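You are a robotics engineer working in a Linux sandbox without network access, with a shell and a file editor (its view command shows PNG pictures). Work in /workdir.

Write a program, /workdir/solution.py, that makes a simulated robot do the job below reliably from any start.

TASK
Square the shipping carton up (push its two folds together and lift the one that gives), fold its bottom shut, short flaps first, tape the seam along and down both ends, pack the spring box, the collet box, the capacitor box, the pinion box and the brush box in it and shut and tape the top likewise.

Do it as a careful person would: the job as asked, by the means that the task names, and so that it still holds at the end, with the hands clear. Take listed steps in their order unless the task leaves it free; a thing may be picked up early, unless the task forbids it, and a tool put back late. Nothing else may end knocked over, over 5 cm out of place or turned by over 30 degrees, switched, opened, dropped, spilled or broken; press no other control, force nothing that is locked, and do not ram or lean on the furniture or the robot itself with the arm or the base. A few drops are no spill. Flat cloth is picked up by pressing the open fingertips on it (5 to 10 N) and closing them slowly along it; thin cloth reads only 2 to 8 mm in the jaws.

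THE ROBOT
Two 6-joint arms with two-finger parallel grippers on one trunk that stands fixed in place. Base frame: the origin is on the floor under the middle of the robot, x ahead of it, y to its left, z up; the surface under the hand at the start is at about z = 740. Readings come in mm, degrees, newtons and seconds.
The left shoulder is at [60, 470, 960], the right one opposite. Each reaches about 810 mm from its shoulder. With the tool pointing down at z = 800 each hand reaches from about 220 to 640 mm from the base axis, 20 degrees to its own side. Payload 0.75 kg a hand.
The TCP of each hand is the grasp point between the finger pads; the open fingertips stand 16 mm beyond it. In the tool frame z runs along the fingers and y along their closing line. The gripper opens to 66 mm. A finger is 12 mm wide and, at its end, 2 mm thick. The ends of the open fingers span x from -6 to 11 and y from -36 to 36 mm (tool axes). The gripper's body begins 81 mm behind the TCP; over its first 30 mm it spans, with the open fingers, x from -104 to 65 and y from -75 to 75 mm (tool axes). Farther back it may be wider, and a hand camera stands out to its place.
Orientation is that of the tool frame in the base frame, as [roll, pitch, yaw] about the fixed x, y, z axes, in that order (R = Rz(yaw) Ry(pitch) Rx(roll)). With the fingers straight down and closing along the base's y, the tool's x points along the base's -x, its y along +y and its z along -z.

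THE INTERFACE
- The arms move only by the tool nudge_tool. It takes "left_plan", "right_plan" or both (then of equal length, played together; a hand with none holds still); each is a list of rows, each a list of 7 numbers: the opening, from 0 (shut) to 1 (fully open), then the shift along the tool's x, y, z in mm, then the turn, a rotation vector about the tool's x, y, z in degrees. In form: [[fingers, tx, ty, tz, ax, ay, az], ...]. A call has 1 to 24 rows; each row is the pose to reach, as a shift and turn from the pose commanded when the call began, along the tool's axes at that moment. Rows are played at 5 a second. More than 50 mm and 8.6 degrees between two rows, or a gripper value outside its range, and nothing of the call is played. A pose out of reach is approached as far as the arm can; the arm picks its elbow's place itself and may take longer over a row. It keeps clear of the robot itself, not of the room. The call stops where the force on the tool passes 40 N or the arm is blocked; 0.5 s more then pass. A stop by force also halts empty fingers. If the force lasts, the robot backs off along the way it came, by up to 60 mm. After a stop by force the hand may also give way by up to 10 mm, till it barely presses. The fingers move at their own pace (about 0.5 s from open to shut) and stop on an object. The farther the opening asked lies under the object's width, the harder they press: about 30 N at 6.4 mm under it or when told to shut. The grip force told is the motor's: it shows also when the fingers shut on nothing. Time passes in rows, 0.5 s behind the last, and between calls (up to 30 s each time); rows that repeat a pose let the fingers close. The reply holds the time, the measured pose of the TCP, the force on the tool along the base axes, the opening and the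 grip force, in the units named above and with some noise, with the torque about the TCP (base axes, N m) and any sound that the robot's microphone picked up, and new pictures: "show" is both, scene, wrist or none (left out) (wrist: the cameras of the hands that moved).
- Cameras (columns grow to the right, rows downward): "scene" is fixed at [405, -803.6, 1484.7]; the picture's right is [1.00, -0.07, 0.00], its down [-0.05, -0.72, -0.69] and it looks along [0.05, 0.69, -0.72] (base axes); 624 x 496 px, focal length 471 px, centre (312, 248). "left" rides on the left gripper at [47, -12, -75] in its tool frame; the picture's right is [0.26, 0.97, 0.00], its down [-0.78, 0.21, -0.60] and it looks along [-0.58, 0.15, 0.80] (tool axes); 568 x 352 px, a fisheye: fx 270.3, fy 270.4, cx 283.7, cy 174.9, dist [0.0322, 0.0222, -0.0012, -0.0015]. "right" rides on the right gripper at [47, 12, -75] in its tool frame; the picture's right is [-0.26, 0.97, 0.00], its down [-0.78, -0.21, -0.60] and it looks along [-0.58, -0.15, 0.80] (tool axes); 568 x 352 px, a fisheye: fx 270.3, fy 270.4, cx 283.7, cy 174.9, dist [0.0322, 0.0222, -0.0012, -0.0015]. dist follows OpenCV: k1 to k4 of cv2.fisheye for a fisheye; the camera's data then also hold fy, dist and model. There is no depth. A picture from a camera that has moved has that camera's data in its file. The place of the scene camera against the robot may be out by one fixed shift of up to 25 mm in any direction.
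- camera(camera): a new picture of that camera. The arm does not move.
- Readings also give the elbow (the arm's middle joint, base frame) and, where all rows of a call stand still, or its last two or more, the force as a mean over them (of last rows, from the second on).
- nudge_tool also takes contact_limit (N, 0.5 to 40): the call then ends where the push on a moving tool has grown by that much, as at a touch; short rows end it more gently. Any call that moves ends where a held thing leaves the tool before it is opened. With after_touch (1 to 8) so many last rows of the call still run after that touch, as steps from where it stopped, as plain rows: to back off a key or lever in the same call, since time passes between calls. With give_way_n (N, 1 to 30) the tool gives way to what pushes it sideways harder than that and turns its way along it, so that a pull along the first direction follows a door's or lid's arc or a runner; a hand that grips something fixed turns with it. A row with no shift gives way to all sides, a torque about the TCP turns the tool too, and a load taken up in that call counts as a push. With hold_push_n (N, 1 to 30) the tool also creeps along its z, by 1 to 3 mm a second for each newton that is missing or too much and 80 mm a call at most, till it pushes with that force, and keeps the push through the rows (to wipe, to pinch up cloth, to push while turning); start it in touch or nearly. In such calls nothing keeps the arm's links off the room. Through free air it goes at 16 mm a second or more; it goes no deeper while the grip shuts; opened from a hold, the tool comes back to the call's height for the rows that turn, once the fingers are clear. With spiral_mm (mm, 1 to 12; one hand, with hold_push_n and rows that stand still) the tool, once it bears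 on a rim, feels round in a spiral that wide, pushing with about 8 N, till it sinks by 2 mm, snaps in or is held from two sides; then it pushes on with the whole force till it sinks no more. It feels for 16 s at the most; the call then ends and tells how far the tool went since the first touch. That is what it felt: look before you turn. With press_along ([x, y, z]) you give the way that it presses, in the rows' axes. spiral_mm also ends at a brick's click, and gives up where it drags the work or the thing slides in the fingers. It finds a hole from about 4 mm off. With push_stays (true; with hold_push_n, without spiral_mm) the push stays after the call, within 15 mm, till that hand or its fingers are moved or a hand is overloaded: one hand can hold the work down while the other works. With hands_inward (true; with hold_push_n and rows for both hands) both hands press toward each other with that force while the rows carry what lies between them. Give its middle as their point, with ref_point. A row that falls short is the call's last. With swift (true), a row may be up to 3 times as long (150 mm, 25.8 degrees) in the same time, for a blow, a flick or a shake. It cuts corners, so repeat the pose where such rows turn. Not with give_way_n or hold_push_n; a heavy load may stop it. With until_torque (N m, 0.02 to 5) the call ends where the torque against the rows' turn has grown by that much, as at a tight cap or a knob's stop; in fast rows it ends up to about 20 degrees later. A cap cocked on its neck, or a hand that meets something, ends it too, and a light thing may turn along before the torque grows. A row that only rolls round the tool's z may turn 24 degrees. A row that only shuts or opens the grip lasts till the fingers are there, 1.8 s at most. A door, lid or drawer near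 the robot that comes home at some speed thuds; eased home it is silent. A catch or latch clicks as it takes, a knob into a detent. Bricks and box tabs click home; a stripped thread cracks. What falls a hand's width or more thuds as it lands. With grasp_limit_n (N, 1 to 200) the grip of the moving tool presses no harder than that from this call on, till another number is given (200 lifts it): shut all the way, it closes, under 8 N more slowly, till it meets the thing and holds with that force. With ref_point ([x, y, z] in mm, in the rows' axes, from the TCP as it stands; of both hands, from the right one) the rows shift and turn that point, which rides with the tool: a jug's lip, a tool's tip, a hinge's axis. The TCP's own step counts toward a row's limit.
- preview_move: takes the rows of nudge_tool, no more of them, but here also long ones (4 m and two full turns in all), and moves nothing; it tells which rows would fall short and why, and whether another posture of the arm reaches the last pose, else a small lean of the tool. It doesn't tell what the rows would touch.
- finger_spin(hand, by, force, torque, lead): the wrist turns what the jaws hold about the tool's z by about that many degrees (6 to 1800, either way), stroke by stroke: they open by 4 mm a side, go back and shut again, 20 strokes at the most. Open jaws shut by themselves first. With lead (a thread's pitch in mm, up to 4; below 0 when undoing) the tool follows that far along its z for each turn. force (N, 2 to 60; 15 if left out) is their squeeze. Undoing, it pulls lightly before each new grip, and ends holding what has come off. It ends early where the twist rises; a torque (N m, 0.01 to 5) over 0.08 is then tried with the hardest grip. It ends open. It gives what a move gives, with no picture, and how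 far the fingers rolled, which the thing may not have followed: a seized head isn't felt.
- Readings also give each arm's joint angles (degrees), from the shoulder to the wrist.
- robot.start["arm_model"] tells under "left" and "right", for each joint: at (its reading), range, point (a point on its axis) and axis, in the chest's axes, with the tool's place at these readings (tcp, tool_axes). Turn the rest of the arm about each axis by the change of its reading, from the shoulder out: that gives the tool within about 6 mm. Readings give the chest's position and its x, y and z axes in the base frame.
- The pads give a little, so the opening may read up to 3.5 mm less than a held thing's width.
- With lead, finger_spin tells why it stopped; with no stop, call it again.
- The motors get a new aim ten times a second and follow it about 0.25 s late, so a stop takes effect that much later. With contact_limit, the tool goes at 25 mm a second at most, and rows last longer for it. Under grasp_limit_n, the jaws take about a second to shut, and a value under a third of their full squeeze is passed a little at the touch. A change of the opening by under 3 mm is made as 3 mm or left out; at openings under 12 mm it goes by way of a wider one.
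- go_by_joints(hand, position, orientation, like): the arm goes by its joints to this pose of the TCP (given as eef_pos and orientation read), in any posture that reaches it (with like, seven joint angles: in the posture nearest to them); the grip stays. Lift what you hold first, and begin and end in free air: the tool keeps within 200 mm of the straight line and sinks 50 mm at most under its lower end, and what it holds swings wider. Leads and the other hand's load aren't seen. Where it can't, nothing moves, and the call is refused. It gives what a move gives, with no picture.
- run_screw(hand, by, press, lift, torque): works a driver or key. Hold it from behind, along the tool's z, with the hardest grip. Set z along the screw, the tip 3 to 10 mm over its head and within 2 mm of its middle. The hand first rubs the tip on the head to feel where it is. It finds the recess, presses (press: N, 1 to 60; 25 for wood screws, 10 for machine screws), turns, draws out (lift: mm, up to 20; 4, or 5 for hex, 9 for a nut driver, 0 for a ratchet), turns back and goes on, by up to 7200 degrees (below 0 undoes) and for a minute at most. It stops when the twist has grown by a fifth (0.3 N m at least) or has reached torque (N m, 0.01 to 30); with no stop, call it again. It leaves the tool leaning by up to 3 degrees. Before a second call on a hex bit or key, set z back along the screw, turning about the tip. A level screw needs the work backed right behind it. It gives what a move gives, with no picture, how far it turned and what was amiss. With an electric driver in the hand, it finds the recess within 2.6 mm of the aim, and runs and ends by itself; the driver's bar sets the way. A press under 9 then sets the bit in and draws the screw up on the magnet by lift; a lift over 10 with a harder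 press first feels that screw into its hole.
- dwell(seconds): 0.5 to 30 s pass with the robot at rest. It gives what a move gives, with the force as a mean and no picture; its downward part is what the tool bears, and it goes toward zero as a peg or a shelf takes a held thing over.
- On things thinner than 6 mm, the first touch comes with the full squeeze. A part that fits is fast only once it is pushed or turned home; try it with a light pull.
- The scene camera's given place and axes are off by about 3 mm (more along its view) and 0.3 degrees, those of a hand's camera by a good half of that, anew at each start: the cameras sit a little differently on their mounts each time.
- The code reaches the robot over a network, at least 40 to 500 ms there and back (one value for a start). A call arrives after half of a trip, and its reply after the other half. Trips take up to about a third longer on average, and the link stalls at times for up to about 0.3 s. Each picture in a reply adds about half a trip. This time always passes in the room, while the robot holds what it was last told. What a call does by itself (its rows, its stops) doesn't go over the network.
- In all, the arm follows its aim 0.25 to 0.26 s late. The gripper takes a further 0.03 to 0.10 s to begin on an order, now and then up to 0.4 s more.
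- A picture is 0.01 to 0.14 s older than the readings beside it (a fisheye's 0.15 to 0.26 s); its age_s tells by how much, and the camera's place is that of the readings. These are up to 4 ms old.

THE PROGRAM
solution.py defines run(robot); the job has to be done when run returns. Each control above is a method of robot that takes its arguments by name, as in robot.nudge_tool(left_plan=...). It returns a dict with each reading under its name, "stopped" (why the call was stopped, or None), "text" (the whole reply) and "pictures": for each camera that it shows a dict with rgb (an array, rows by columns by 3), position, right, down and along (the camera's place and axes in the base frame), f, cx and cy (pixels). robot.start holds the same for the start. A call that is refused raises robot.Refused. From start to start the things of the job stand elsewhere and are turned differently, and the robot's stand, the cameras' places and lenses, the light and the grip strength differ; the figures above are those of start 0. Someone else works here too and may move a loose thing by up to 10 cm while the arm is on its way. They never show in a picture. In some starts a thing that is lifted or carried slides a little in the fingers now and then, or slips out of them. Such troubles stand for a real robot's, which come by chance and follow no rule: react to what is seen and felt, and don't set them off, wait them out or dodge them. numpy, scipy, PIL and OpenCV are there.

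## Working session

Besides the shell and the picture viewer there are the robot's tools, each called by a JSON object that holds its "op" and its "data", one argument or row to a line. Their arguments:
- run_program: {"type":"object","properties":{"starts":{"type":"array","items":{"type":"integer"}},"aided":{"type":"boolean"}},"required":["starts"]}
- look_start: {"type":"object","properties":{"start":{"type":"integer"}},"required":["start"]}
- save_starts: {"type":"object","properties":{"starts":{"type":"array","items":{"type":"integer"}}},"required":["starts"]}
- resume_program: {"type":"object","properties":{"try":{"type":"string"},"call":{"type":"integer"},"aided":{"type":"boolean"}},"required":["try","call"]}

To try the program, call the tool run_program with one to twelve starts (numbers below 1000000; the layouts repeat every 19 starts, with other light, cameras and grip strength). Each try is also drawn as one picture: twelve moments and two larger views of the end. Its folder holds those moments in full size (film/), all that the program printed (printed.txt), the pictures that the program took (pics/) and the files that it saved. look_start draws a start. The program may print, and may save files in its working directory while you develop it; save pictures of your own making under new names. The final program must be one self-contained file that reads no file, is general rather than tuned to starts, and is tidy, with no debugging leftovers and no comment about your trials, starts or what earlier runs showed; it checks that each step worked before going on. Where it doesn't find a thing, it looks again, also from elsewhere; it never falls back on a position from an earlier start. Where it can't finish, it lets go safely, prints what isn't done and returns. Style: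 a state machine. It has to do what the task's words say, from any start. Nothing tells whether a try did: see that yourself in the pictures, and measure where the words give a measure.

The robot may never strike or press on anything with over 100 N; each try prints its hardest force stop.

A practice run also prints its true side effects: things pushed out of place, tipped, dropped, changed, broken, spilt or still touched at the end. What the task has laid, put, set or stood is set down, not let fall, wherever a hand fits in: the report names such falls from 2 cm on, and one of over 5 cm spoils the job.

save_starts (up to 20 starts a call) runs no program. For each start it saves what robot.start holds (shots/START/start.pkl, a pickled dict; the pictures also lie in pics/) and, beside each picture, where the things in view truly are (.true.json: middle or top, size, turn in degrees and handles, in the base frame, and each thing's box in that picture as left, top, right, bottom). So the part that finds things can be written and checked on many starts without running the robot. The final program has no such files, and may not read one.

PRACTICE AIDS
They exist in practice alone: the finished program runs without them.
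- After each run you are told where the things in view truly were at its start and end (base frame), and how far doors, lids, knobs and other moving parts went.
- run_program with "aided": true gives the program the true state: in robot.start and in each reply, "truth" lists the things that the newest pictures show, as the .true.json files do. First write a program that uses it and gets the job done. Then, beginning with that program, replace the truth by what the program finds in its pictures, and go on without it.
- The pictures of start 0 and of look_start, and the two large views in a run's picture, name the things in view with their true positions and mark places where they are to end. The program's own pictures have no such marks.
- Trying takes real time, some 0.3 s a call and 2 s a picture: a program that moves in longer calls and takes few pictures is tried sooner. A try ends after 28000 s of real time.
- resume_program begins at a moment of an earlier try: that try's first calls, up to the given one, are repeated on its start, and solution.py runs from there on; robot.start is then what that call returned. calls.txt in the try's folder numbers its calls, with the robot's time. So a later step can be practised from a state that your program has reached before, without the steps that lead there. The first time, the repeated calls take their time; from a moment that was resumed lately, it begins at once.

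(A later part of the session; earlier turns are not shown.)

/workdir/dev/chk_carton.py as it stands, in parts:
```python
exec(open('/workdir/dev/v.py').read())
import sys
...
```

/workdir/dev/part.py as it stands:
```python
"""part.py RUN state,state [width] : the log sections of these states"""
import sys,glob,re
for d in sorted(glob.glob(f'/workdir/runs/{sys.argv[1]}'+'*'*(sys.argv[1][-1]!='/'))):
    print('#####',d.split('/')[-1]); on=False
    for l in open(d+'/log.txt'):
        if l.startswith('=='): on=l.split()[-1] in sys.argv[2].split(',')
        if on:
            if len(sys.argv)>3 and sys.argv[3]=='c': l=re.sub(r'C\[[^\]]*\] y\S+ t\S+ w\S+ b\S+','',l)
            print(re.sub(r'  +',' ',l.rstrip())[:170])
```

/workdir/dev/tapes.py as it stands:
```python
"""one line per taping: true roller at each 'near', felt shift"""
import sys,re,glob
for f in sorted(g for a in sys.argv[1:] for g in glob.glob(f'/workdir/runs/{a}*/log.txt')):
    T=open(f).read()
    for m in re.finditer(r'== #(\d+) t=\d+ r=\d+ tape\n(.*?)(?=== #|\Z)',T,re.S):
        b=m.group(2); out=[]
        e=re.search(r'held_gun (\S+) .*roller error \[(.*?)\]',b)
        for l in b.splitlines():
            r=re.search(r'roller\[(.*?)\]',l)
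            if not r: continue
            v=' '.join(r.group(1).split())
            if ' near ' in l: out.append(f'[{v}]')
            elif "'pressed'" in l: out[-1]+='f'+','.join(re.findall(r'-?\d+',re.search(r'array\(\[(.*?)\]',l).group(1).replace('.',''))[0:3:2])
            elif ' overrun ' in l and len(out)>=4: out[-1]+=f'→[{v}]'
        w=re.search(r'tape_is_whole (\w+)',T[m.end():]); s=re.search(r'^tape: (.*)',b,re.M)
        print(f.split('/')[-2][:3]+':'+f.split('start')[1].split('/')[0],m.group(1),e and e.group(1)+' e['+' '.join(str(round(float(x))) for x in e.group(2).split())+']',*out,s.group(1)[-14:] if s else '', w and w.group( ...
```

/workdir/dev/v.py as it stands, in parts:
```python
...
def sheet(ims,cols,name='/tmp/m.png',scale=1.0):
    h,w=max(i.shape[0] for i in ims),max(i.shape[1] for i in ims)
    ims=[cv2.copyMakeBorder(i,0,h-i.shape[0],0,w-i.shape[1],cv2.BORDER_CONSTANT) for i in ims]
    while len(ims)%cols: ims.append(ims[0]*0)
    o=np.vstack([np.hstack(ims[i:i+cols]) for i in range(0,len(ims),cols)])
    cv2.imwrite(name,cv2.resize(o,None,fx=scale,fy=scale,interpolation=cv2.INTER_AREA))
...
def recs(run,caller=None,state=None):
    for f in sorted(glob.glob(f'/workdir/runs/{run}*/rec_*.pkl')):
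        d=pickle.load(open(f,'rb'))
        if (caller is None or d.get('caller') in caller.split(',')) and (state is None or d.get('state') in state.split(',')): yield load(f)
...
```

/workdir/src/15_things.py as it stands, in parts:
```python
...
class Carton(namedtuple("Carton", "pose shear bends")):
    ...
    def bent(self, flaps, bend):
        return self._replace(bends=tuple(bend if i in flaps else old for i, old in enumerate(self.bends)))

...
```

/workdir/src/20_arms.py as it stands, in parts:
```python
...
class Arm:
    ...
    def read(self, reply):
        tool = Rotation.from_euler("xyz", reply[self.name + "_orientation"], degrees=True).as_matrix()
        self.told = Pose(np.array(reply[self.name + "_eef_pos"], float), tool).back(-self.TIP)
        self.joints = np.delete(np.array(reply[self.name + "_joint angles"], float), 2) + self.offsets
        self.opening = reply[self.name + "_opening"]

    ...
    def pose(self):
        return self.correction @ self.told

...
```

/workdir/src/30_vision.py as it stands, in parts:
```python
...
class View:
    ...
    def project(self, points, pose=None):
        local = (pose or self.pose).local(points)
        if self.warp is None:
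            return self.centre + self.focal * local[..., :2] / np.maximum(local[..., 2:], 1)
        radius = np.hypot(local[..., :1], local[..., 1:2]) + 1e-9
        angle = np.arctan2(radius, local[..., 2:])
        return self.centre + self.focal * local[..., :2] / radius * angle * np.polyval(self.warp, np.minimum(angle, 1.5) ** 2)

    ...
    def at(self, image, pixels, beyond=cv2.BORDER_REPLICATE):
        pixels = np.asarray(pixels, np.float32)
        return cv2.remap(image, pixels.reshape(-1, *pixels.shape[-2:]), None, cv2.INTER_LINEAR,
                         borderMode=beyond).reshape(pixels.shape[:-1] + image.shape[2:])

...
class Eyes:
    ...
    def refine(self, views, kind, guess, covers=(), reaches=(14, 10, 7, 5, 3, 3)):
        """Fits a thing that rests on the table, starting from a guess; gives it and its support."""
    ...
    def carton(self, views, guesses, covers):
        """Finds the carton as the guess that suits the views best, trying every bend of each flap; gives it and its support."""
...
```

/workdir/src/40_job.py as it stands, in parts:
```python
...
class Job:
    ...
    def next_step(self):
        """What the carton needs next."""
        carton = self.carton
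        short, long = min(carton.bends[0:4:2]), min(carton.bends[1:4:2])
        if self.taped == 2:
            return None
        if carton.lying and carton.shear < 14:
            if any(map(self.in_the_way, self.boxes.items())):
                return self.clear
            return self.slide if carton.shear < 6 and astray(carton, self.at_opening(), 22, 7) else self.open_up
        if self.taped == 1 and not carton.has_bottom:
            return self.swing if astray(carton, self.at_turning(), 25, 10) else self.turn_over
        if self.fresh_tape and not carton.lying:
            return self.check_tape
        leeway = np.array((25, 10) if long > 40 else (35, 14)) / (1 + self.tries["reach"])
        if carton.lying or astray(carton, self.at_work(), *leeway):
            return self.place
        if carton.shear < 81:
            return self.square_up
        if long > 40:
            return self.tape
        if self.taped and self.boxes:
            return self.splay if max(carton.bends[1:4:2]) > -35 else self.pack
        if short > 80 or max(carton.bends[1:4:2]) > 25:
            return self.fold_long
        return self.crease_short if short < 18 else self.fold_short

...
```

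```bash
cd /workdir; cat > dev/ends.py <<'E'
"""ends.py RUN: rectified pictures of lid and both ends at each check_tape"""
exec(open('/workdir/dev/v.py').read())
def rect(v,pose,origin,du,dv,w,h,s=1.0):
    u,t=np.meshgrid(np.arange(w)/s,np.arange(h)/s); P=pose.at(np.array(origin,float)+u[...,None]*du+t[...,None]*dv)
    px=v.project(P).astype(np.float32); return cv2.remap(np.ascontiguousarray(v.rgb[:,:,::-1]),px,None,cv2.INTER_LINEAR)
ims=[]
for r in recs(sys.argv[1],state='check_tape'):
    c=r.carton.bent(range(4),90.0); V={v.name:v for v in r.views}
    c,_=r.E.refine(r.views,'carton',c,r.covers); L=c.lid
    top=rect(V['left'],L,[-125,50,0],X,-Y,250,100); a=rect(V['left'],L,[-114,50,5],-Y,-Z,100,100); b=rect(V['right'],L,[114,-50,5],Y,-Z,100,100)
    im=np.hstack([a,top,b]); cv2.putText(im,r.name[9:],(105,12),0,0.45,(0,0,0),1); ims.append(cv2.copyMakeBorder(im,2,2,3,3,0))
sheet(ims,4)
E
python dev/ends.py 111_; python dev/tapes.py 111_ | cut -c1-40
```

```text
111:57 277 0.82 e[2 -2 -2] [132 3 -48]f-
111:57 812 0.85 e[1 -2 -4] [131 -3 -51]f
111:58 262 0.68 e[1 -2 0] [131 3 -48]f-2
111:58 824 0.81 e[-1 -2 1] [129 0 -52]f-
111:61 259 0.82 e[2 -2 -2] [131 0 -46]f-
111:61 764 0.84 e[1 -2 -3] [130 -4 -53]f
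111:63 290 0.79 e[1 -1 5] [132 2 -47]f-2
111:63 785 0.78 e[2 -2 5] [132 7 -50]f-2
111:66 232 0.81 e[-2 -1 4] [128 2 -50]f-
111:66 744 0.82 e[-1 2 4] [129 3 -55]f-1
111:68 250 0.74 e[0 -2 2] [130 0 -50]f-2
111:68 755 0.76 e[2 0 2] [132 0 -52]f-21
111:69 298 0.83 e[0 4 1] [128 5 -51]f-16
111:69 786 0.85 e[1 3 3] [125 2 -48]f-16
111:70 264 0.76 e[3 -1 2] [129 2 -48]f-2
111:70 763 0.72 e[2 -3 0] [129 2 -49]f-2
111:71 263 0.80 e[1 -2 5] [131 11 -47]f-
111:71 748 0.79 e[1 -1 7] [130 7 -50]f-2
111:72 226 0.79 e[3 -4 3] [132 6 -46]f-2
111:72 709 0.76 e[2 -2 2] [132 0 -50]f-2
111:73 261 0.71 e[0 1 0] [127 -1 -49]f-1
111:73 780 0.78 e[0 1 -2] [127 -1 -52]f-
111:74 222 0.75 e[4 1 3] [134 6 -45]f-20
111:74 712 0.67 e[3 0 4] [131 5 -50]f-21
```

View /tmp/m.png

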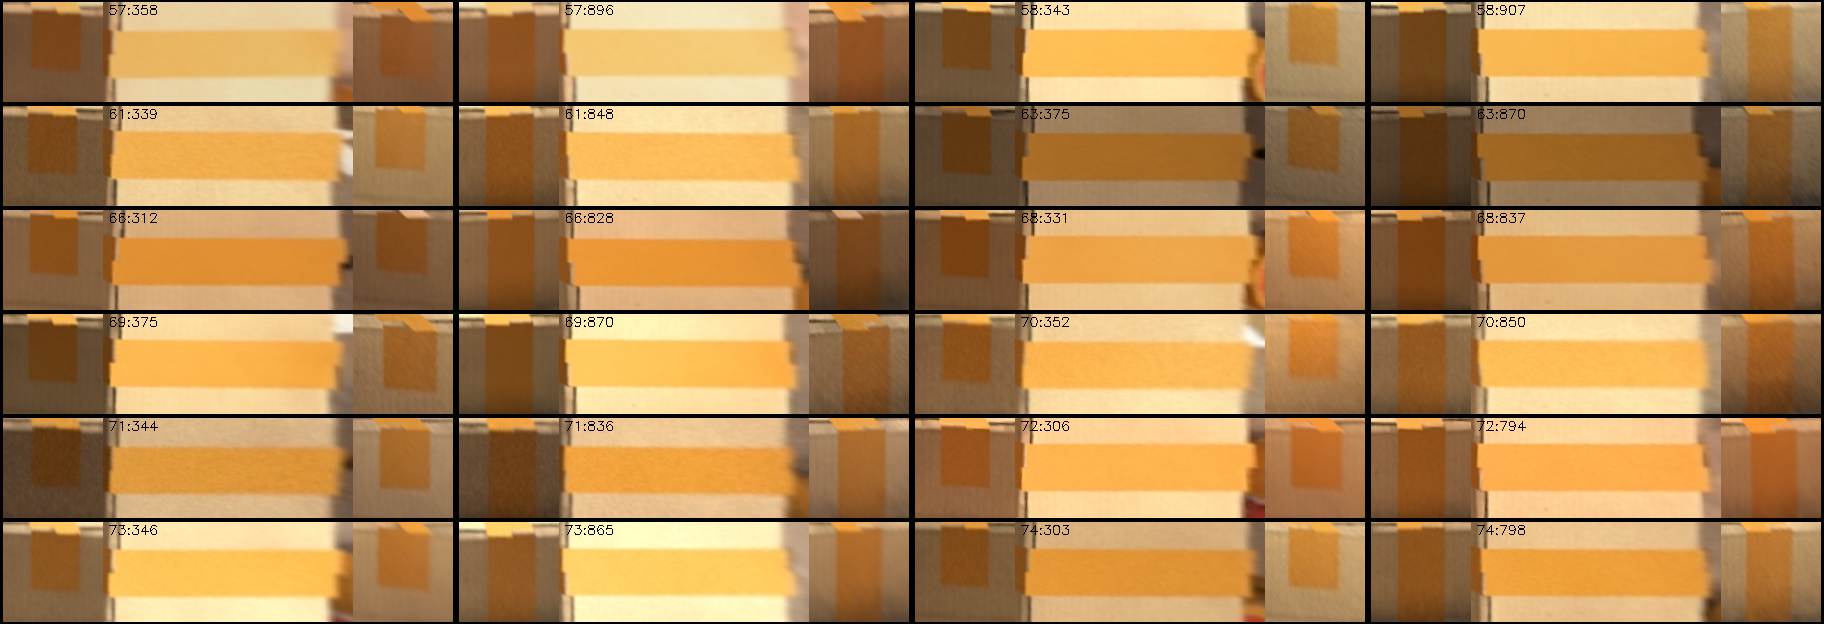

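```bash
cd /workdir; python dev/tapes.py 111_ | cut -c1-8,25-150; grep -c snap runs/111_*/log.txt | tr '\n' ' '; grep -h "snap" runs/111_*/log.txt | awk '{print $2}' | sort | uniq -c; grep -h "heard" runs/111_*/log.txt | grep -o "heard: [a-z ]*" | sort | uniq -c; python dev/part.py 111_start58/ tape | tail -32 | cut -c1-150
```

```text
111:57 22] [132 3 -48]f-20,0 [100 3 15]f0,-1 [29 -2 11]f0,-1 [-127 -3 -14]f6,-1→[-126 7 -47]  True
111:57 84] [131 -3 -51]f-19,0 [100 3 17]f0,-2 [25 2 15]f0,-2 [-125 1 -18]f9,-2→[-126 4 -52]  True
111:58 2] [131 3 -48]f-20,0 [97 -2 15]f0,-1 [23 -3 14]f0,-1 [-126 -10 -18]f12,-1→[-126 -10 -54]  True
111:58 81] [129 0 -52]f-20,0 [91 -4 15]f0,-1 [20 -3 15]f0,-2 [-126 -6 -20]f16,-2→[-125 -3 -57]  True
111:61 22] [131 0 -46]f-20,0 [96 -1 17]f0,-2 [26 -7 12]f0,-2 [-126 -8 -18]f10,-2→[-126 -7 -53]  True
111:61 73] [130 -4 -53]f-20,0 [97 -1 15]f0,-1 [25 -2 12]f0,-0 [-127 -3 -19]f11,-0→[-124 2 -52]  True
111:63 2] [132 2 -47]f-22,0 [95 -2 16]f0,-1 [22 -8 14]f0,-1 [-128 -12 -20]f19,-1→[-126 -16 -61]  True
111:63 7] [132 7 -50]f-26,0 [94 -4 14]f0,-3 [23 -4 15]f0,-2 [-127 -10 -22]f17,-2→[-125 -14 -59]  True
111:66 24] [128 2 -50]f-19,0 [97 3 12]f0,2 [25 0 15]f0,3 [-126 -6 -18]f14,3→[-126 -5 -57]  True
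111:66 7] [129 3 -55]f-19,0 [92 1 15]f0,2 [20 -2 16]f0,2 [-129 -5 -21]f16,2→[-125 -2 -57]  True
111:68 2] [130 0 -50]f-22,0 [98 -6 12]f0,0 [28 -4 12]f0,0 [-127 -7 -17]f4,0→[-125 -4 -51]  True
111:68 7 [132 0 -52]f-21,0 [95 -2 17]f0,-1 [26 -5 15]f0,-1 [-124 -9 -19]f10,-1→[-125 -6 -56]  True
111:69 2 [128 5 -51]f-16,0 [92 3 12]f0,2 [22 0 12]f0,2 [-128 -2 -14]f14,2→[-127 6 -52]  True
111:69 7 [125 2 -48]f-16,0 [94 4 15]f0,-0 [19 3 13]f0,0 [-126 -4 -16]f18,0→[-125 2 -54]  True
111:70 2] [129 2 -48]f-21,0 [100 2 20]f0,-4 [29 3 13]f0,-4 [-126 2 -18]f15,-4→[-125 2 -52]  True
111:70 7] [129 2 -49]f-21,0 [98 3 17]f0,-3 [25 1 16]f0,-3 [-128 -1 -17]f16,-3→[-127 3 -55]  True
111:71 2] [131 11 -47]f-20,0 [98 9 15]f0,-1 [27 6 14]f0,-1 [-126 4 -13]f9,-1→[-126 11 -49]  True
111:71 7] [130 7 -50]f-22,0 [99 8 17]f0,-2 [27 5 14]f0,-2 [-125 3 -16]f9,-2→[-126 6 -52]  True
111:72 2] [132 6 -46]f-21,0 [99 1 11]f0,4 [27 0 14]f0,4 [-128 -4 -16]f-0,4→[-125 2 -47]  True
111:72 7] [132 0 -50]f-21,0 [97 -1 17]f0,-2 [26 -4 14]f0,-2 [-126 -6 -18]f10,-2→[-125 -5 -54]  True
111:73 2 [127 -1 -49]f-19,0 [92 -5 14]f0,-0 [22 -4 13]f0,1 [-127 -7 -23]f10,1→[-126 -5 -57]  True
111:73 7] [127 -1 -52]f-17,0 [91 -2 13]f0,0 [16 -4 14]f0,1 [-125 -10 -25]f14,1→[-124 -7 -60]  True
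111:74 2 [134 6 -45]f-20,0 [95 3 17]f0,-2 [23 1 15]f0,-2 [-127 -3 -18]f9,-2→[-127 -1 -52]  True
111:74 7 [131 5 -50]f-21,0 [91 3 20]f0,-3 [21 -2 15]f0,-3 [-125 -7 -18]f14,-3→[-125 -6 -54]  True
runs/111_start57/log.txt:4 runs/111_start58/log.txt:4 runs/111_start61/log.txt:4 runs/111_start63/log.txt:5 runs/111_start66/log.txt:4 runs/111_start68/log.txt:4 runs/111_start69/log.txt:3 runs/111_start70/log.txt:3 runs/111_start71/log.txt:5 runs/111_start72/log.txt:5 runs/111_start73/log.txt:4 runs/111_start74/log.txt:4       5 ('land',
     24 cut
      7 overrun
     13 rolled
 locate 0.96 d[1 0 0] y0 w0 b1/1/-1/-0 C[ 448 -154 790] y-45 t0 w92 b88/53/88/49
#841 held l[-11 -4 4]o66 r[-1 3 4]o22 C[ 448 -155 790] y-45 t0 w92 b90/90/90/90 roller[151 -7 82] lean8 hold[-49 -19 -12] s37
 refine 0.87 d[0 1 0] y0 w1 b-0/-0/-0/-0 C[ 448 -155 790] y-45 t0 w92 b90/90/90/90
#845 near l[-11 -4 4]o66 r[ 1 -1 -4]o22 roller[129 0 -52] lean7 hold[-48 -18 -12] s37
#846 ('land', -11) l[-11 -4 4]o66 r[-4 5 -4]o22 roller[127 -1 -52] lean10 hold[-49 -19 -12] s38 rip
#847 ('land', -9) l[-11 -4 4]o66 r[-2 4 -4]o23 roller[129 1 -54] lean13 hold[-50 -19 -13] s37
#848 ('land', -1) l[-11 -4 4]o66 r[ 1 -1 -3]o23 roller[128 0 -52] lean14 hold[-50 -19 -13] s37
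#848 ('pressed', array([-20., 0., 0.])) l[-11 -4 4]o66 r[ 1 -1 -3]o23 roller[128 0 -52] lean14 hold[-50 -19 -13] s37
#849 rolled l[-11 -4 4]o66 r[-1 0 -5]o23 roller[127 -3 -23] lean14 hold[-51 -19 -13] s38 snap, rip
#850 overrun l[-11 -4 4]o66 r[-18 29 5]o22 roller[59 8 11] lean3 hold[-50 -19 -13] s38 rip
#855 near l[-11 -4 4]o66 r[-2 0 0]o22 C[ 449 -155 790] y-45 t0 w92 b90/90/90/90 roller[91 -4 15] lean11 hold[-50 -19 -12] s39 rip
#856 ('land', -1) l[-11 -4 4]o66 r[-2 -1 -1]o22 roller[94 -4 11] lean12 hold[-50 -20 -13] s38
#856 ('pressed', array([ 0., 0., -1.])) l[-11 -4 4]o66 r[-2 -1 -1]o22 roller[94 -4 11] lean12 hold[-50 -20 -13] s38
#857 rolled l[-11 -4 4]o66 r[-2 -2 0]o22 roller[63 -6 11] lean11 hold[-50 -19 -13] s38 rip
#858 rolled l[-11 -4 4]o66 r[-3 -3 0]o22 roller[33 -8 11] lean11 hold[-50 -19 -13] s38 rip
#859 rolled l[-11 -4 4]o66 r[-3 -3 -1]o22 roller[ 5 -10 11] lean12 hold[-49 -20 -13] s38 rip
#860 overrun l[-11 -4 4]o66 r[-3 -3 -1]o22 roller[ 3 -8 11] lean11 hold[-49 -19 -13] s38
#862 held l[0 6 4]o0 r[-4 2 2]o22 roller[ 0 -6 33] lean11 hold[-50 -20 -13] s38
#866 near l[1 5 4]o0 r[0 0 1]o22 roller[20 -3 15] lean11 hold[-50 -19 -13] s38
#867 ('land', 0) l[1 5 4]o0 r[0 0 0]o22 roller[21 -4 11] lean12 hold[-50 -19 -13] s38 rip
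#867 ('pressed', array([ 0., 0., -2.])) l[1 5 4]o0 r[0 0 0]o22 roller[21 -4 11] lean12 hold[-50 -19 -13] s38
#868 rolled l[1 5 4]o0 r[ 1 -3 0]o22 roller[-14 -5 11] lean12 hold[-49 -20 -13] s38 rip
#869 rolled l[1 5 4]o0 r[ 1 -2 -1]o22 roller[-57 -5 11] lean11 hold[-49 -20 -13] s38 rip
#870 rolled l[1 5 4]o0 r[ 1 -3 -1]o22 C[ 449 -156 790] y-45 t0 w92 b90/90/90/90 roller[-93 -8 11] lean12 hold[-49 -20 -14] s39 rip
#871 overrun l[1 5 4]o0 r[ -5 1 -10]o22 C[ 449 -155 790] y-45 t0 w92 b90/90/90/90 roller[-120 -13 2] lean12 hold[-49 -20 -14] s38 rip
#876 near l[1 5 4]o0 r[ 2 -1 -4]o22 C[ 449 -156 790] y-45 t0 w92 b90/90/90/90 roller[-126 -6 -20] lean55 hold[-50 -20 -13] s38
#877 ('land', -14) l[1 5 4]o0 r[ 8 -6 -3]o23 roller[-127 -2 -31] lean51 hold[-50 -20 -13] s37 rip
#878 ('land', -2) l[2 4 4]o0 r[-2 1 -2]o23 C[ 450 -157 790] y-45 t0 w92 b90/90/90/90 roller[-126 -2 -31] lean50 hold[-50 -19 -13] s37
#878 ('pressed', array([16., 0., -2.])) l[2 4 4]o0 r[-2 1 -2]o23 roller[-126 -2 -31] lean50 hold[-50 -19 -13] s37
#879 rolled l[2 4 4]o0 r[-3 0 -3]o23 roller[-124 -5 -51] lean50 hold[-50 -20 -14] s37 rip, snap, rip
#880 overrun l[2 4 4]o0 r[-3 0 -3]o23 roller[-125 -3 -57] lean50 hold[-50 -19 -13] s37
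#882 cut l[2 4 4]o0 r[ 3 0 -7]o23 roller[-214 0 60] lean26 hold[-50 -21 -14] s37 snap
```

```bash
cd /workdir; for f in runs/111_*/log.txt; do echo -n "${f:14:2}: "; grep "snap" $f | sed -E 's/^#([0-9]+) (\(.land.|[a-z]+).*roller\[([^]]*)\].* s[0-9]+ (.*)$/\1 \2[\3]\4;/' | tr -s ' ' | tr '\n' ' '; echo; done | cut -c1-330
```

```text
57: 333 cut[-212 17 66]snap; 838 rolled[127 -1 -21]snap, rip; 869 overrun[-126 4 -52]snap, rip; 871 cut[-214 7 62]snap; 
58: 318 cut[-199 -7 71]snap; 849 rolled[127 -3 -23]snap, rip; 879 rolled[-124 -5 -51]rip, snap, rip; 882 cut[-214 0 60]snap; 
61: 315 cut[-216 5 59]snap; 790 rolled[127 0 -22]snap, rip; 822 overrun[-124 2 -52]snap, rip; 824 cut[-217 5 61]snap; 
63: 350 cut[-222 -14 59]snap; 809 ('land'[127 8 -52]rip, snap, rip; 811 ('land'[127 6 -49]snap, rip; 843 rolled[-126 -15 -55]rip, snap, rip; 846 cut[-223 -8 57]rip snap; 
66: 288 cut[-221 -3 57]snap; 769 rolled[126 3 -24]snap, rip; 801 rolled[-124 0 -51]rip, snap, rip; 804 cut[-223 5 55]snap; 
68: 307 cut[-212 0 64]snap; 781 rolled[128 -1 -22]snap, rip; 810 rolled[-125 -6 -51]rip, snap, rip; 813 cut[-214 -2 61]snap; 
69: 350 cut[-227 23 64]snap; 843 overrun[-125 2 -54]snap, rip; 845 cut[-222 5 59]snap; 
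70: 327 cut[-220 5 61]snap; 823 overrun[-127 3 -55]snap, rip; 825 cut[-221 7 63]snap; 
71: 320 cut[-219 22 66]snap; 771 ('land'[127 8 -52]rip, snap, rip; 775 rolled[126 5 -21]snap, rip; 810 overrun[-126 6 -52]snap, rip; 812 cut[-215 6 63]snap; 
72: 281 cut[-212 20 67]snap; 733 ('land'[128 0 -52]rip, snap, rip; 736 rolled[126 -1 -20]snap, rip, rip; 767 overrun[-125 -5 -54]snap, rip; 769 cut[-216 1 64]snap; 
73: 321 cut[-219 36 64]snap; 808 rolled[127 -2 -21]snap, rip; 837 rolled[-125 -5 -55]rip, snap, rip; 840 cut[-220 -1 53]snap; 
74: 279 cut[-211 1 71]snap; 737 ('land'[127 5 -50]snap, rip; 772 overrun[-125 -6 -54]snap, rip; 774 cut[-215 4 67]snap; 
```

```bash
cd /workdir; cat src/10_geometry.py; sed -n 1,84p src/15_things.py; sed -n 286,460p src/30_vision.py
```

```text
"""Squares a flat shipping carton, closes and tapes its bottom, packs five boxes and closes and tapes its top.

Lengths are in mm, angles in degrees, forces in N; places are in the base frame unless a name says otherwise.
"""
import itertools
from collections import Counter, namedtuple
from contextlib import suppress

import cv2
import numpy as np
from scipy import ndimage, optimize
from scipy.spatial.transform import Rotation

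X, Y, Z = np.eye(3)
NO_PUSH = np.zeros(3)
TABLE = 740.0


class Setback(Exception):
    """A step did not work out."""


class Blocked(Setback):
    """The robot stopped a move."""


class Unreachable(Setback):
    """An arm cannot take a pose."""


# ---------------------------------------------------------------- geometry

def sin(angle):
    return np.sin(np.radians(angle))


def cos(angle):
    return np.cos(np.radians(angle))


def wrap(angle, period=360.0):
    return (angle + period / 2) % period - period / 2


def norm(v):
    return float(np.linalg.norm(v))


def unit(v):
    return np.asarray(v, float) / norm(v)


def heading(angle):
    return np.array([cos(angle), sin(angle), 0.0])


def azimuth(v):
    return float(np.degrees(np.arctan2(v[1], v[0])))


def turn(axis, angle):
    """The matrix of a turn about a unit axis."""
    x, y, z = axis
    k = np.array([[0, -z, y], [z, 0, -x], [-y, x, 0]])
    return np.eye(3) + sin(angle) * k + (1 - cos(angle)) * k @ k


def from_vector(v):
    return Rotation.from_rotvec(v, degrees=True).as_matrix()


def to_vector(matrix):
    return Rotation.from_matrix(matrix).as_rotvec(degrees=True)


def axes(z, x):
    """The frame with this z axis whose x axis comes nearest to x."""
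    z = unit(z)
    x = unit(x - z * (z @ x))
    return np.column_stack([x, np.cross(z, x), z])


class Pose(namedtuple("Pose", "p R")):
    """A place and three axes. The place of a hand is the point between its fingertips."""

    def __add__(self, shift):
        return Pose(self.p + shift, self.R)

    def __sub__(self, shift):
        return Pose(self.p - shift, self.R)

    def __matmul__(self, other):
        return Pose(self.at(other.p), self.R @ other.R)

    def at(self, local):
        return self.p + np.asarray(local, float) @ self.R.T

    def local(self, points):
        return (np.asarray(points, float) - self.p) @ self.R

    def inverse(self):
        return Pose(-self.p @ self.R, self.R.T)

    def back(self, distance):
        return self - distance * self.R[:, 2]

    def turned(self, axis, angle, about=None):
        about = self.p if about is None else about
        spin = turn(axis, angle)
        return Pose(about + spin @ (self.p - about), spin @ self.R)

    def rolled(self, angle):
        return self.turned(self.R[:, 2], angle)

    def toward(self, other, share):
        return Pose(self.p + share * (other.p - self.p), self.R @ from_vector(share * to_vector(self.R.T @ other.R)))

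    def angle_to(self, other):
        return norm(to_vector(self.R.T @ other.R))


Block = namedtuple("Block", "pose half")


def gap(block, points):
    """How far points lie outside a block."""
    outside = np.abs(block.pose.local(points)) - block.half
    return np.linalg.norm(np.maximum(outside, 0), axis=-1) + np.minimum(outside.max(-1), 0)


def upright(place, yaw):
    return Pose(np.asarray(place, float), turn(Z, yaw))


# ---------------------------------------------------------------- the things

class Carton(namedtuple("Carton", "pose shear bends")):
    """A tube of four walls with a flap at either end of each.

    The pose is that of the tube's middle, with x along the long walls and z toward the flaps that are worked on.
    The shear is the angle from the long walls to the short ones. Walls count from the short one at +x round z;
    the bends are those of their flaps at +z, then at -z, inward from the wall's plane.
    """

    LENGTH, WIDTH, HEIGHT, FLAP, BOARD = 220.0, 150.0, 97.0, 75.0, 4.0
    ON_FLAPS, ON_BOTTOM = 124.0, 50.5
    FAR, LEFT, NEAR, RIGHT = range(4)

    def corner(self, end, side):
        return self.pose.at(end * self.LENGTH / 2 * X + side * self.WIDTH / 2 * heading(self.shear))

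    def width(self, wall):
        return self.LENGTH if wall % 2 else self.WIDTH

    def wall(self, wall):
        """The frame in the middle of a wall: y points outward, z as the carton's."""
        outward = heading([self.shear - 90, 90, self.shear + 90, 270][wall])
        middle = (1 if wall < 2 else -1) * (self.WIDTH / 2 * heading(self.shear) if wall % 2 else self.LENGTH / 2 * X)
        return self.pose @ Pose(middle + outward * self.BOARD / 2, axes(Z, np.cross(outward, Z)))

    def flap(self, flap, bend=None):
        """The frame in the middle of a flap's crease: y points outward, z to the free edge."""
        bend = self.bends[flap] if bend is None else bend
        end = turn(Y, 0 if flap < 4 else 180)
        crease = self.HEIGHT / 2 - (0 if flap % 2 else self.BOARD)
        return self.wall(flap % 4) @ Pose(end @ Z * crease, end @ turn(X, bend))

    def bent(self, flaps, bend):
        return self._replace(bends=tuple(bend if i in flaps else old for i, old in enumerate(self.bends)))

    def moved(self, pose):
        return self._replace(pose=pose)

    def sheared(self, shear):
        """The carton at another shear, with its right wall where it is."""
        other = self._replace(shear=float(shear))
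        return other.moved(other.pose + self.wall(self.RIGHT).p - other.wall(self.RIGHT).p)

    @property
    def yaw(self):
        return azimuth(self.pose.R[:, 0])

    @property
    def lid(self):
        """The frame in the middle of the shut flaps' outer face."""
        return self.pose.back(-self.HEIGHT / 2 - self.BOARD / 2)

    @property
    def lying(self):
        return abs(self.pose.R[2, 2]) < 0.5

    @property
    def has_bottom(self):
        return bool(self.bends[5] == 90)

    def settled(self):
        """The carton lowered or raised onto the table."""
        lowest = min(block.pose.p[2] - np.abs(block.pose.R[2]) @ block.half for block in self.blocks()[:4 if self.lying else 12])
        return self.moved(self.pose + (TABLE - lowest) * Z)

    def blocks(self):
        walls = [Block(self.wall(i), np.array([self.width(i), self.BOARD, self.HEIGHT]) / 2) for i in range(4)]
        return walls + [Block(self.flap(i).back(-self.FLAP / 2), np.array([self.width(i % 4) - 6, self.BOARD, self.FLAP]) / 2)
                        for i in range(8)]


class Box(namedtuple("Box", "pose size")):
    """A small box; its z axis is the one that points up."""

    @staticmethod
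    def shapes(name, level=TABLE):
        """A box that rests at a level: lying flat, on its side and on end."""
        sizes = [np.array(BOXES[name], float)[order] for order in ([0, 1, 2], [0, 2, 1], [1, 2, 0])]
        return [Box(upright([0, 0, level + size[2] / 2], 0), size) for size in sizes]

    def moved(self, pose):

class Eyes:
    """Takes pictures and finds the things in them."""

    SURE, PLAIN, FAINT = 0.9, 0.8, 0.6

    def __init__(self, rig):
        self.rig = rig
        self.arms = {arm.name: arm for arm in rig.arms}
        self.scene_place = np.array(rig.robot.start["pictures"]["scene"]["position"], float)
        self.scene_correction = upright(np.zeros(3), 0)
        self.table = {name: np.array([0.18, 0.15]) for name in ("scene", "left", "right")}

    def views(self, *names):
        views = []
        for name in names:
            picture = self.rig.call("camera", camera=name)["pictures"][name]
            view = View(name, picture, self.arms[name].correction if name in self.arms else self.scene_correction, self.rig.arms)
            view.table = self.table[name]
            views.append(view)
        return views

    def balance(self, views, covers):
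        """Learns the table's colour as one camera shows it; the table is less yellow than a carton on it."""
        chroma = np.vstack([view.table_chroma(covers) for view in views])
        if len(chroma) > 100:
            yellow = chroma @ [-0.5, 1]
            self.table[views[0].name] = np.median(chroma[yellow <= np.percentile(yellow, 80 if covers else 55)], 0)
        for view in views:
            view.table, view.tints = self.table[view.name], {}

    def refine(self, views, kind, guess, covers=(), reaches=(14, 10, 7, 5, 3, 3)):
        """Fits a thing that rests on the table, starting from a guess; gives it and its support."""
        spread, free = [25, 25, 12], []
        if kind == "carton" and guess.shear > 10:
            free = [flap for flap in range(4) if guess.bends[flap] != 90]
            spread += [0.7 if 90 in guess.bends else 12] + [15] * len(free)

        def make(x):
            thing = guess.moved(guess.pose.turned(Z, x[2]) + [x[0], x[1], 0])
            if len(x) > 3:
                bends = np.array(guess.bends)
                bends[free] += x[4:]
                thing = Carton(thing.pose, guess.shear + x[3], tuple(bends))
                thing = thing.settled() if thing.lying else thing
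            return thing

        starts = [view.x for view in views]
        thing = fit(views, kind, make, spread, reaches, covers)
        share = support(views, kind, thing, covers)
        for view, start in zip(views, starts):
            view.adjust(start)
        return thing, share

    def locate(self, views, kind, guess, covers=(), radius=130, turns=range(-40, 41, 10)):
        """Finds a thing at or round the place where it is expected; gives it and its support."""
        best = self.refine(views, kind, guess, covers)
        for option in search(views, kind, guess, radius, turns) if best[1] < self.SURE else []:
            best = max(best, self.refine(views, kind, option, covers), key=lambda result: result[1])
            if best[1] >= self.SURE:
                break
        return best

    def carton(self, views, guesses, covers):
        """Finds the carton as the guess that suits the views best, trying every bend of each flap; gives it and its support."""
        def worth(carton):
            return merit(views, carton, covers)

        def swept(carton):
            for flap in (1, 3, 0, 2) if carton.shear > 14 and not carton.lying else ():
                if carton.bends[flap] != 90 and (flap % 2 or max(carton.bends[1:4:2]) < 35):
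                    carton = max([carton] + [carton.bent([flap], bend) for bend in np.arange(-92.0, 61 if flap % 2 else 101, 8)], key=worth)
            return self.refine(views, "carton", carton, covers, (7, 5, 3, 3))

        results = [swept(self.refine(views, "carton", guess, covers)[0]) for guess in guesses]
        for guess in guesses:
            if max(results, key=lambda result: worth(result[0]))[1] < self.PLAIN:
                results.append(swept(self.locate(views, "carton", guess, covers)[0]))
        return max(results, key=lambda result: worth(result[0]))

    def free_places(self, views, covers):
        """Places for a box: well inside the table's front and left edges, and clear of what is neither table nor known."""
        grid = np.mgrid[150:680:5, -450:600:5, TABLE:TABLE + 1].transpose(3, 1, 2, 0)[0]
        points, covers = grid.reshape(-1, 3), [Block(block.pose, block.half + 6) for block in covers]
        votes, steps, options = np.full(len(points), -0.05), np.arange(-800, 900, 5), []
        for view in views:
            pixels = view.project(points)
            bare = cast(covers, view.pose.p, view.rays(pixels))[0] > 1e5
            votes += (view.at(view.tint("table"), pixels) - 0.5) * view.shows(pixels) * bare
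        for yaw in range(-24, 25, 2):
            outward = (points @ turn(Z, yaw))[:, :2] * [-1, 1]
            totals = np.histogram2d(*outward.T, steps, weights=votes * (points[:, 0] < 600))[0].cumsum(0).cumsum(1)
            corner = steps[1:][list(np.unravel_index(totals.argmax(), totals.shape))]
            options.append((totals.max(), (corner - outward).min(1).reshape(grid.shape[:2])))
        depth = max(options, key=lambda option: option[0])[1]
        unknown = ndimage.binary_opening((votes.reshape(depth.shape) < -0.25) & (depth > 15), np.ones((5, 5)))
        free = (depth > 42) & ~ndimage.binary_dilation(unknown, np.hypot(*np.mgrid[-70:71:5, -70:71:5]) <= 70)
        return grid[::3, ::3][free[::3, ::3] & (grid[::3, ::3, 0] < 600)]

    def tape_is_whole(self, views, carton, depth):
        """Whether a band more orange than the card beside it runs along the seam and so far down both ends."""
        lid = fit(views, "carton", lambda x: carton.moved(carton.pose.turned(Z, x[2]) + [x[0], x[1], 0]), [8, 8, 4], (10, 7, 5, 3, 3)).lid
        end, across = Carton.LENGTH / 2 + Carton.BOARD, np.outer([-58, -50, -42, -10, 0, 10, 42, 50, 58], Y)
        path = [(x * X, Z) for x in range(-100, 101, 20)]
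        path += [(side * end * X - z * Z, side * X) for side in (1, -1) for z in range(10, depth + 1, 20)]
        verdicts = []
        for place, normal in path:
            points, surpluses = lid.at(place + across), []
            for view in views:
                pixels = view.project(points)
                if unit(view.pose.p - lid.at(place)) @ lid.R @ normal > 0.2 and view.shows(pixels).all():
                    orange = view.at(view.chroma, pixels).sum(1)
                    surpluses.append(np.median(orange[3:6]) - np.median(np.delete(orange, [3, 4, 5])))
            verdicts += [max(surpluses) > 0.25] if surpluses else []
        return all(verdicts) and len(verdicts) > 0.75 * len(path)

    def find(self, views, kind, shapes, covers):
        """Finds the gun or a box by its colour and as one of its shapes; gives it and its support, less for a box in part view."""
        best = None, 0.0
        colour, radius, turns = ("tape", 63, range(-180, 180, 12)) if kind == "gun" else (kind, 21, range(0, 180, 15))
        for shape in shapes:
            free = [place for place in spots(views, colour, shape.pose.p[2]) if all(gap(block, place) > 5 for block in covers)]
            for place in free[:8]:
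                for option in search(views, kind, shape.moved(Pose(place, shape.pose.R)), radius, turns, 2):
                    thing, share = self.refine(views, kind, option, covers, (7, 5, 3, 3))
                    hidden = 0 if kind == "gun" else min((~view.shows(view.project(thing.footprint()))).sum() for view in views)
                    best = max(best, (thing, share - 0.15 * (hidden + (shape is not shapes[0]))), key=lambda result: result[1])
                if best[1] >= self.SURE:
                    return best
            if best[1] >= self.PLAIN:
                break
        return best

    def register(self, view, carton):
        """Finds a hand camera's pose from the carton that it shows."""
        view.spread = np.repeat([15, 4.0], 3)
        for right, down in itertools.product((0, 5, -5), repeat=2):
            view.adjust(np.r_[0, 0, 0, view.given.R @ [right, down, 0]])
            fit([view], "carton", lambda x: carton, [], (32, 28, 20, 14, 10, 7, 5, 3, 3))
            if support([view], "carton", carton) > self.PLAIN:
                return True
        return False

    def calibrate(self, scene, carton, shots):
        """Finds the errors of the scene camera and of the arms from views of the flat carton: {arm: [(joints, view)]}."""
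        scene.spread = np.array([0.1, 0.1, 12, 0.15, 0.15, 0.05])
        guess = carton
        carton = fit([scene], "carton", lambda x: guess.moved(guess.pose.turned(Z, x[2]) + [x[0], x[1], 0]), [25, 25, 12], (7, 5, 3, 3))
        for arm, taken in shots.items():
            self.balance([view for _, view in taken], carton.blocks())
        shots = {arm: [shot for shot in taken if self.register(shot[1], carton)] for arm, taken in shots.items()}
        if min(len(taken) for taken in shots.values()) < 4:
            raise Setback("the hand cameras do not show the carton well")
        spread = np.r_[12, 12, np.tile([1, 0.7, 0.8, 2.5, 2.5, 3, 4, 4, 3], 2)]

        def misses(x):
            rows = [x / spread]
            for (arm, taken), errors in zip(shots.items(), x[2:].reshape(2, 9)):
                for joints, view in taken:
                    camera = (arm.forward(joints + errors[:6]) + errors[6:]) @ arm.forward(joints).inverse() @ view.given
                    error = camera @ view.pose.inverse()
                    rows += [(error.at(carton.pose.p) - carton.pose.p - [x[0], x[1], 0]) / 1.5, to_vector(error.R) / 0.5]
            return np.concatenate(rows)

        x = optimize.least_squares(misses, np.zeros(len(spread)), loss="soft_l1", f_scale=2).x
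        for arm, errors in zip(shots, x[2:].reshape(2, 9)):
            arm.calibrate(errors[:6], errors[6:])
        shift = np.r_[x[:2], 0]
        self.scene_correction = (scene.pose + shift) @ scene.given.inverse() @ self.scene_correction
        return carton.moved(carton.pose + shift)

    def held_gun(self, views, hold, covers):
        """The hand's pose in the frame of the gun that it holds, and the support for it."""
        hand, starts, results = self.arms["right"].pose, [view.x for view in views], []
        for pivot in (0, 14, -14, 28):
```

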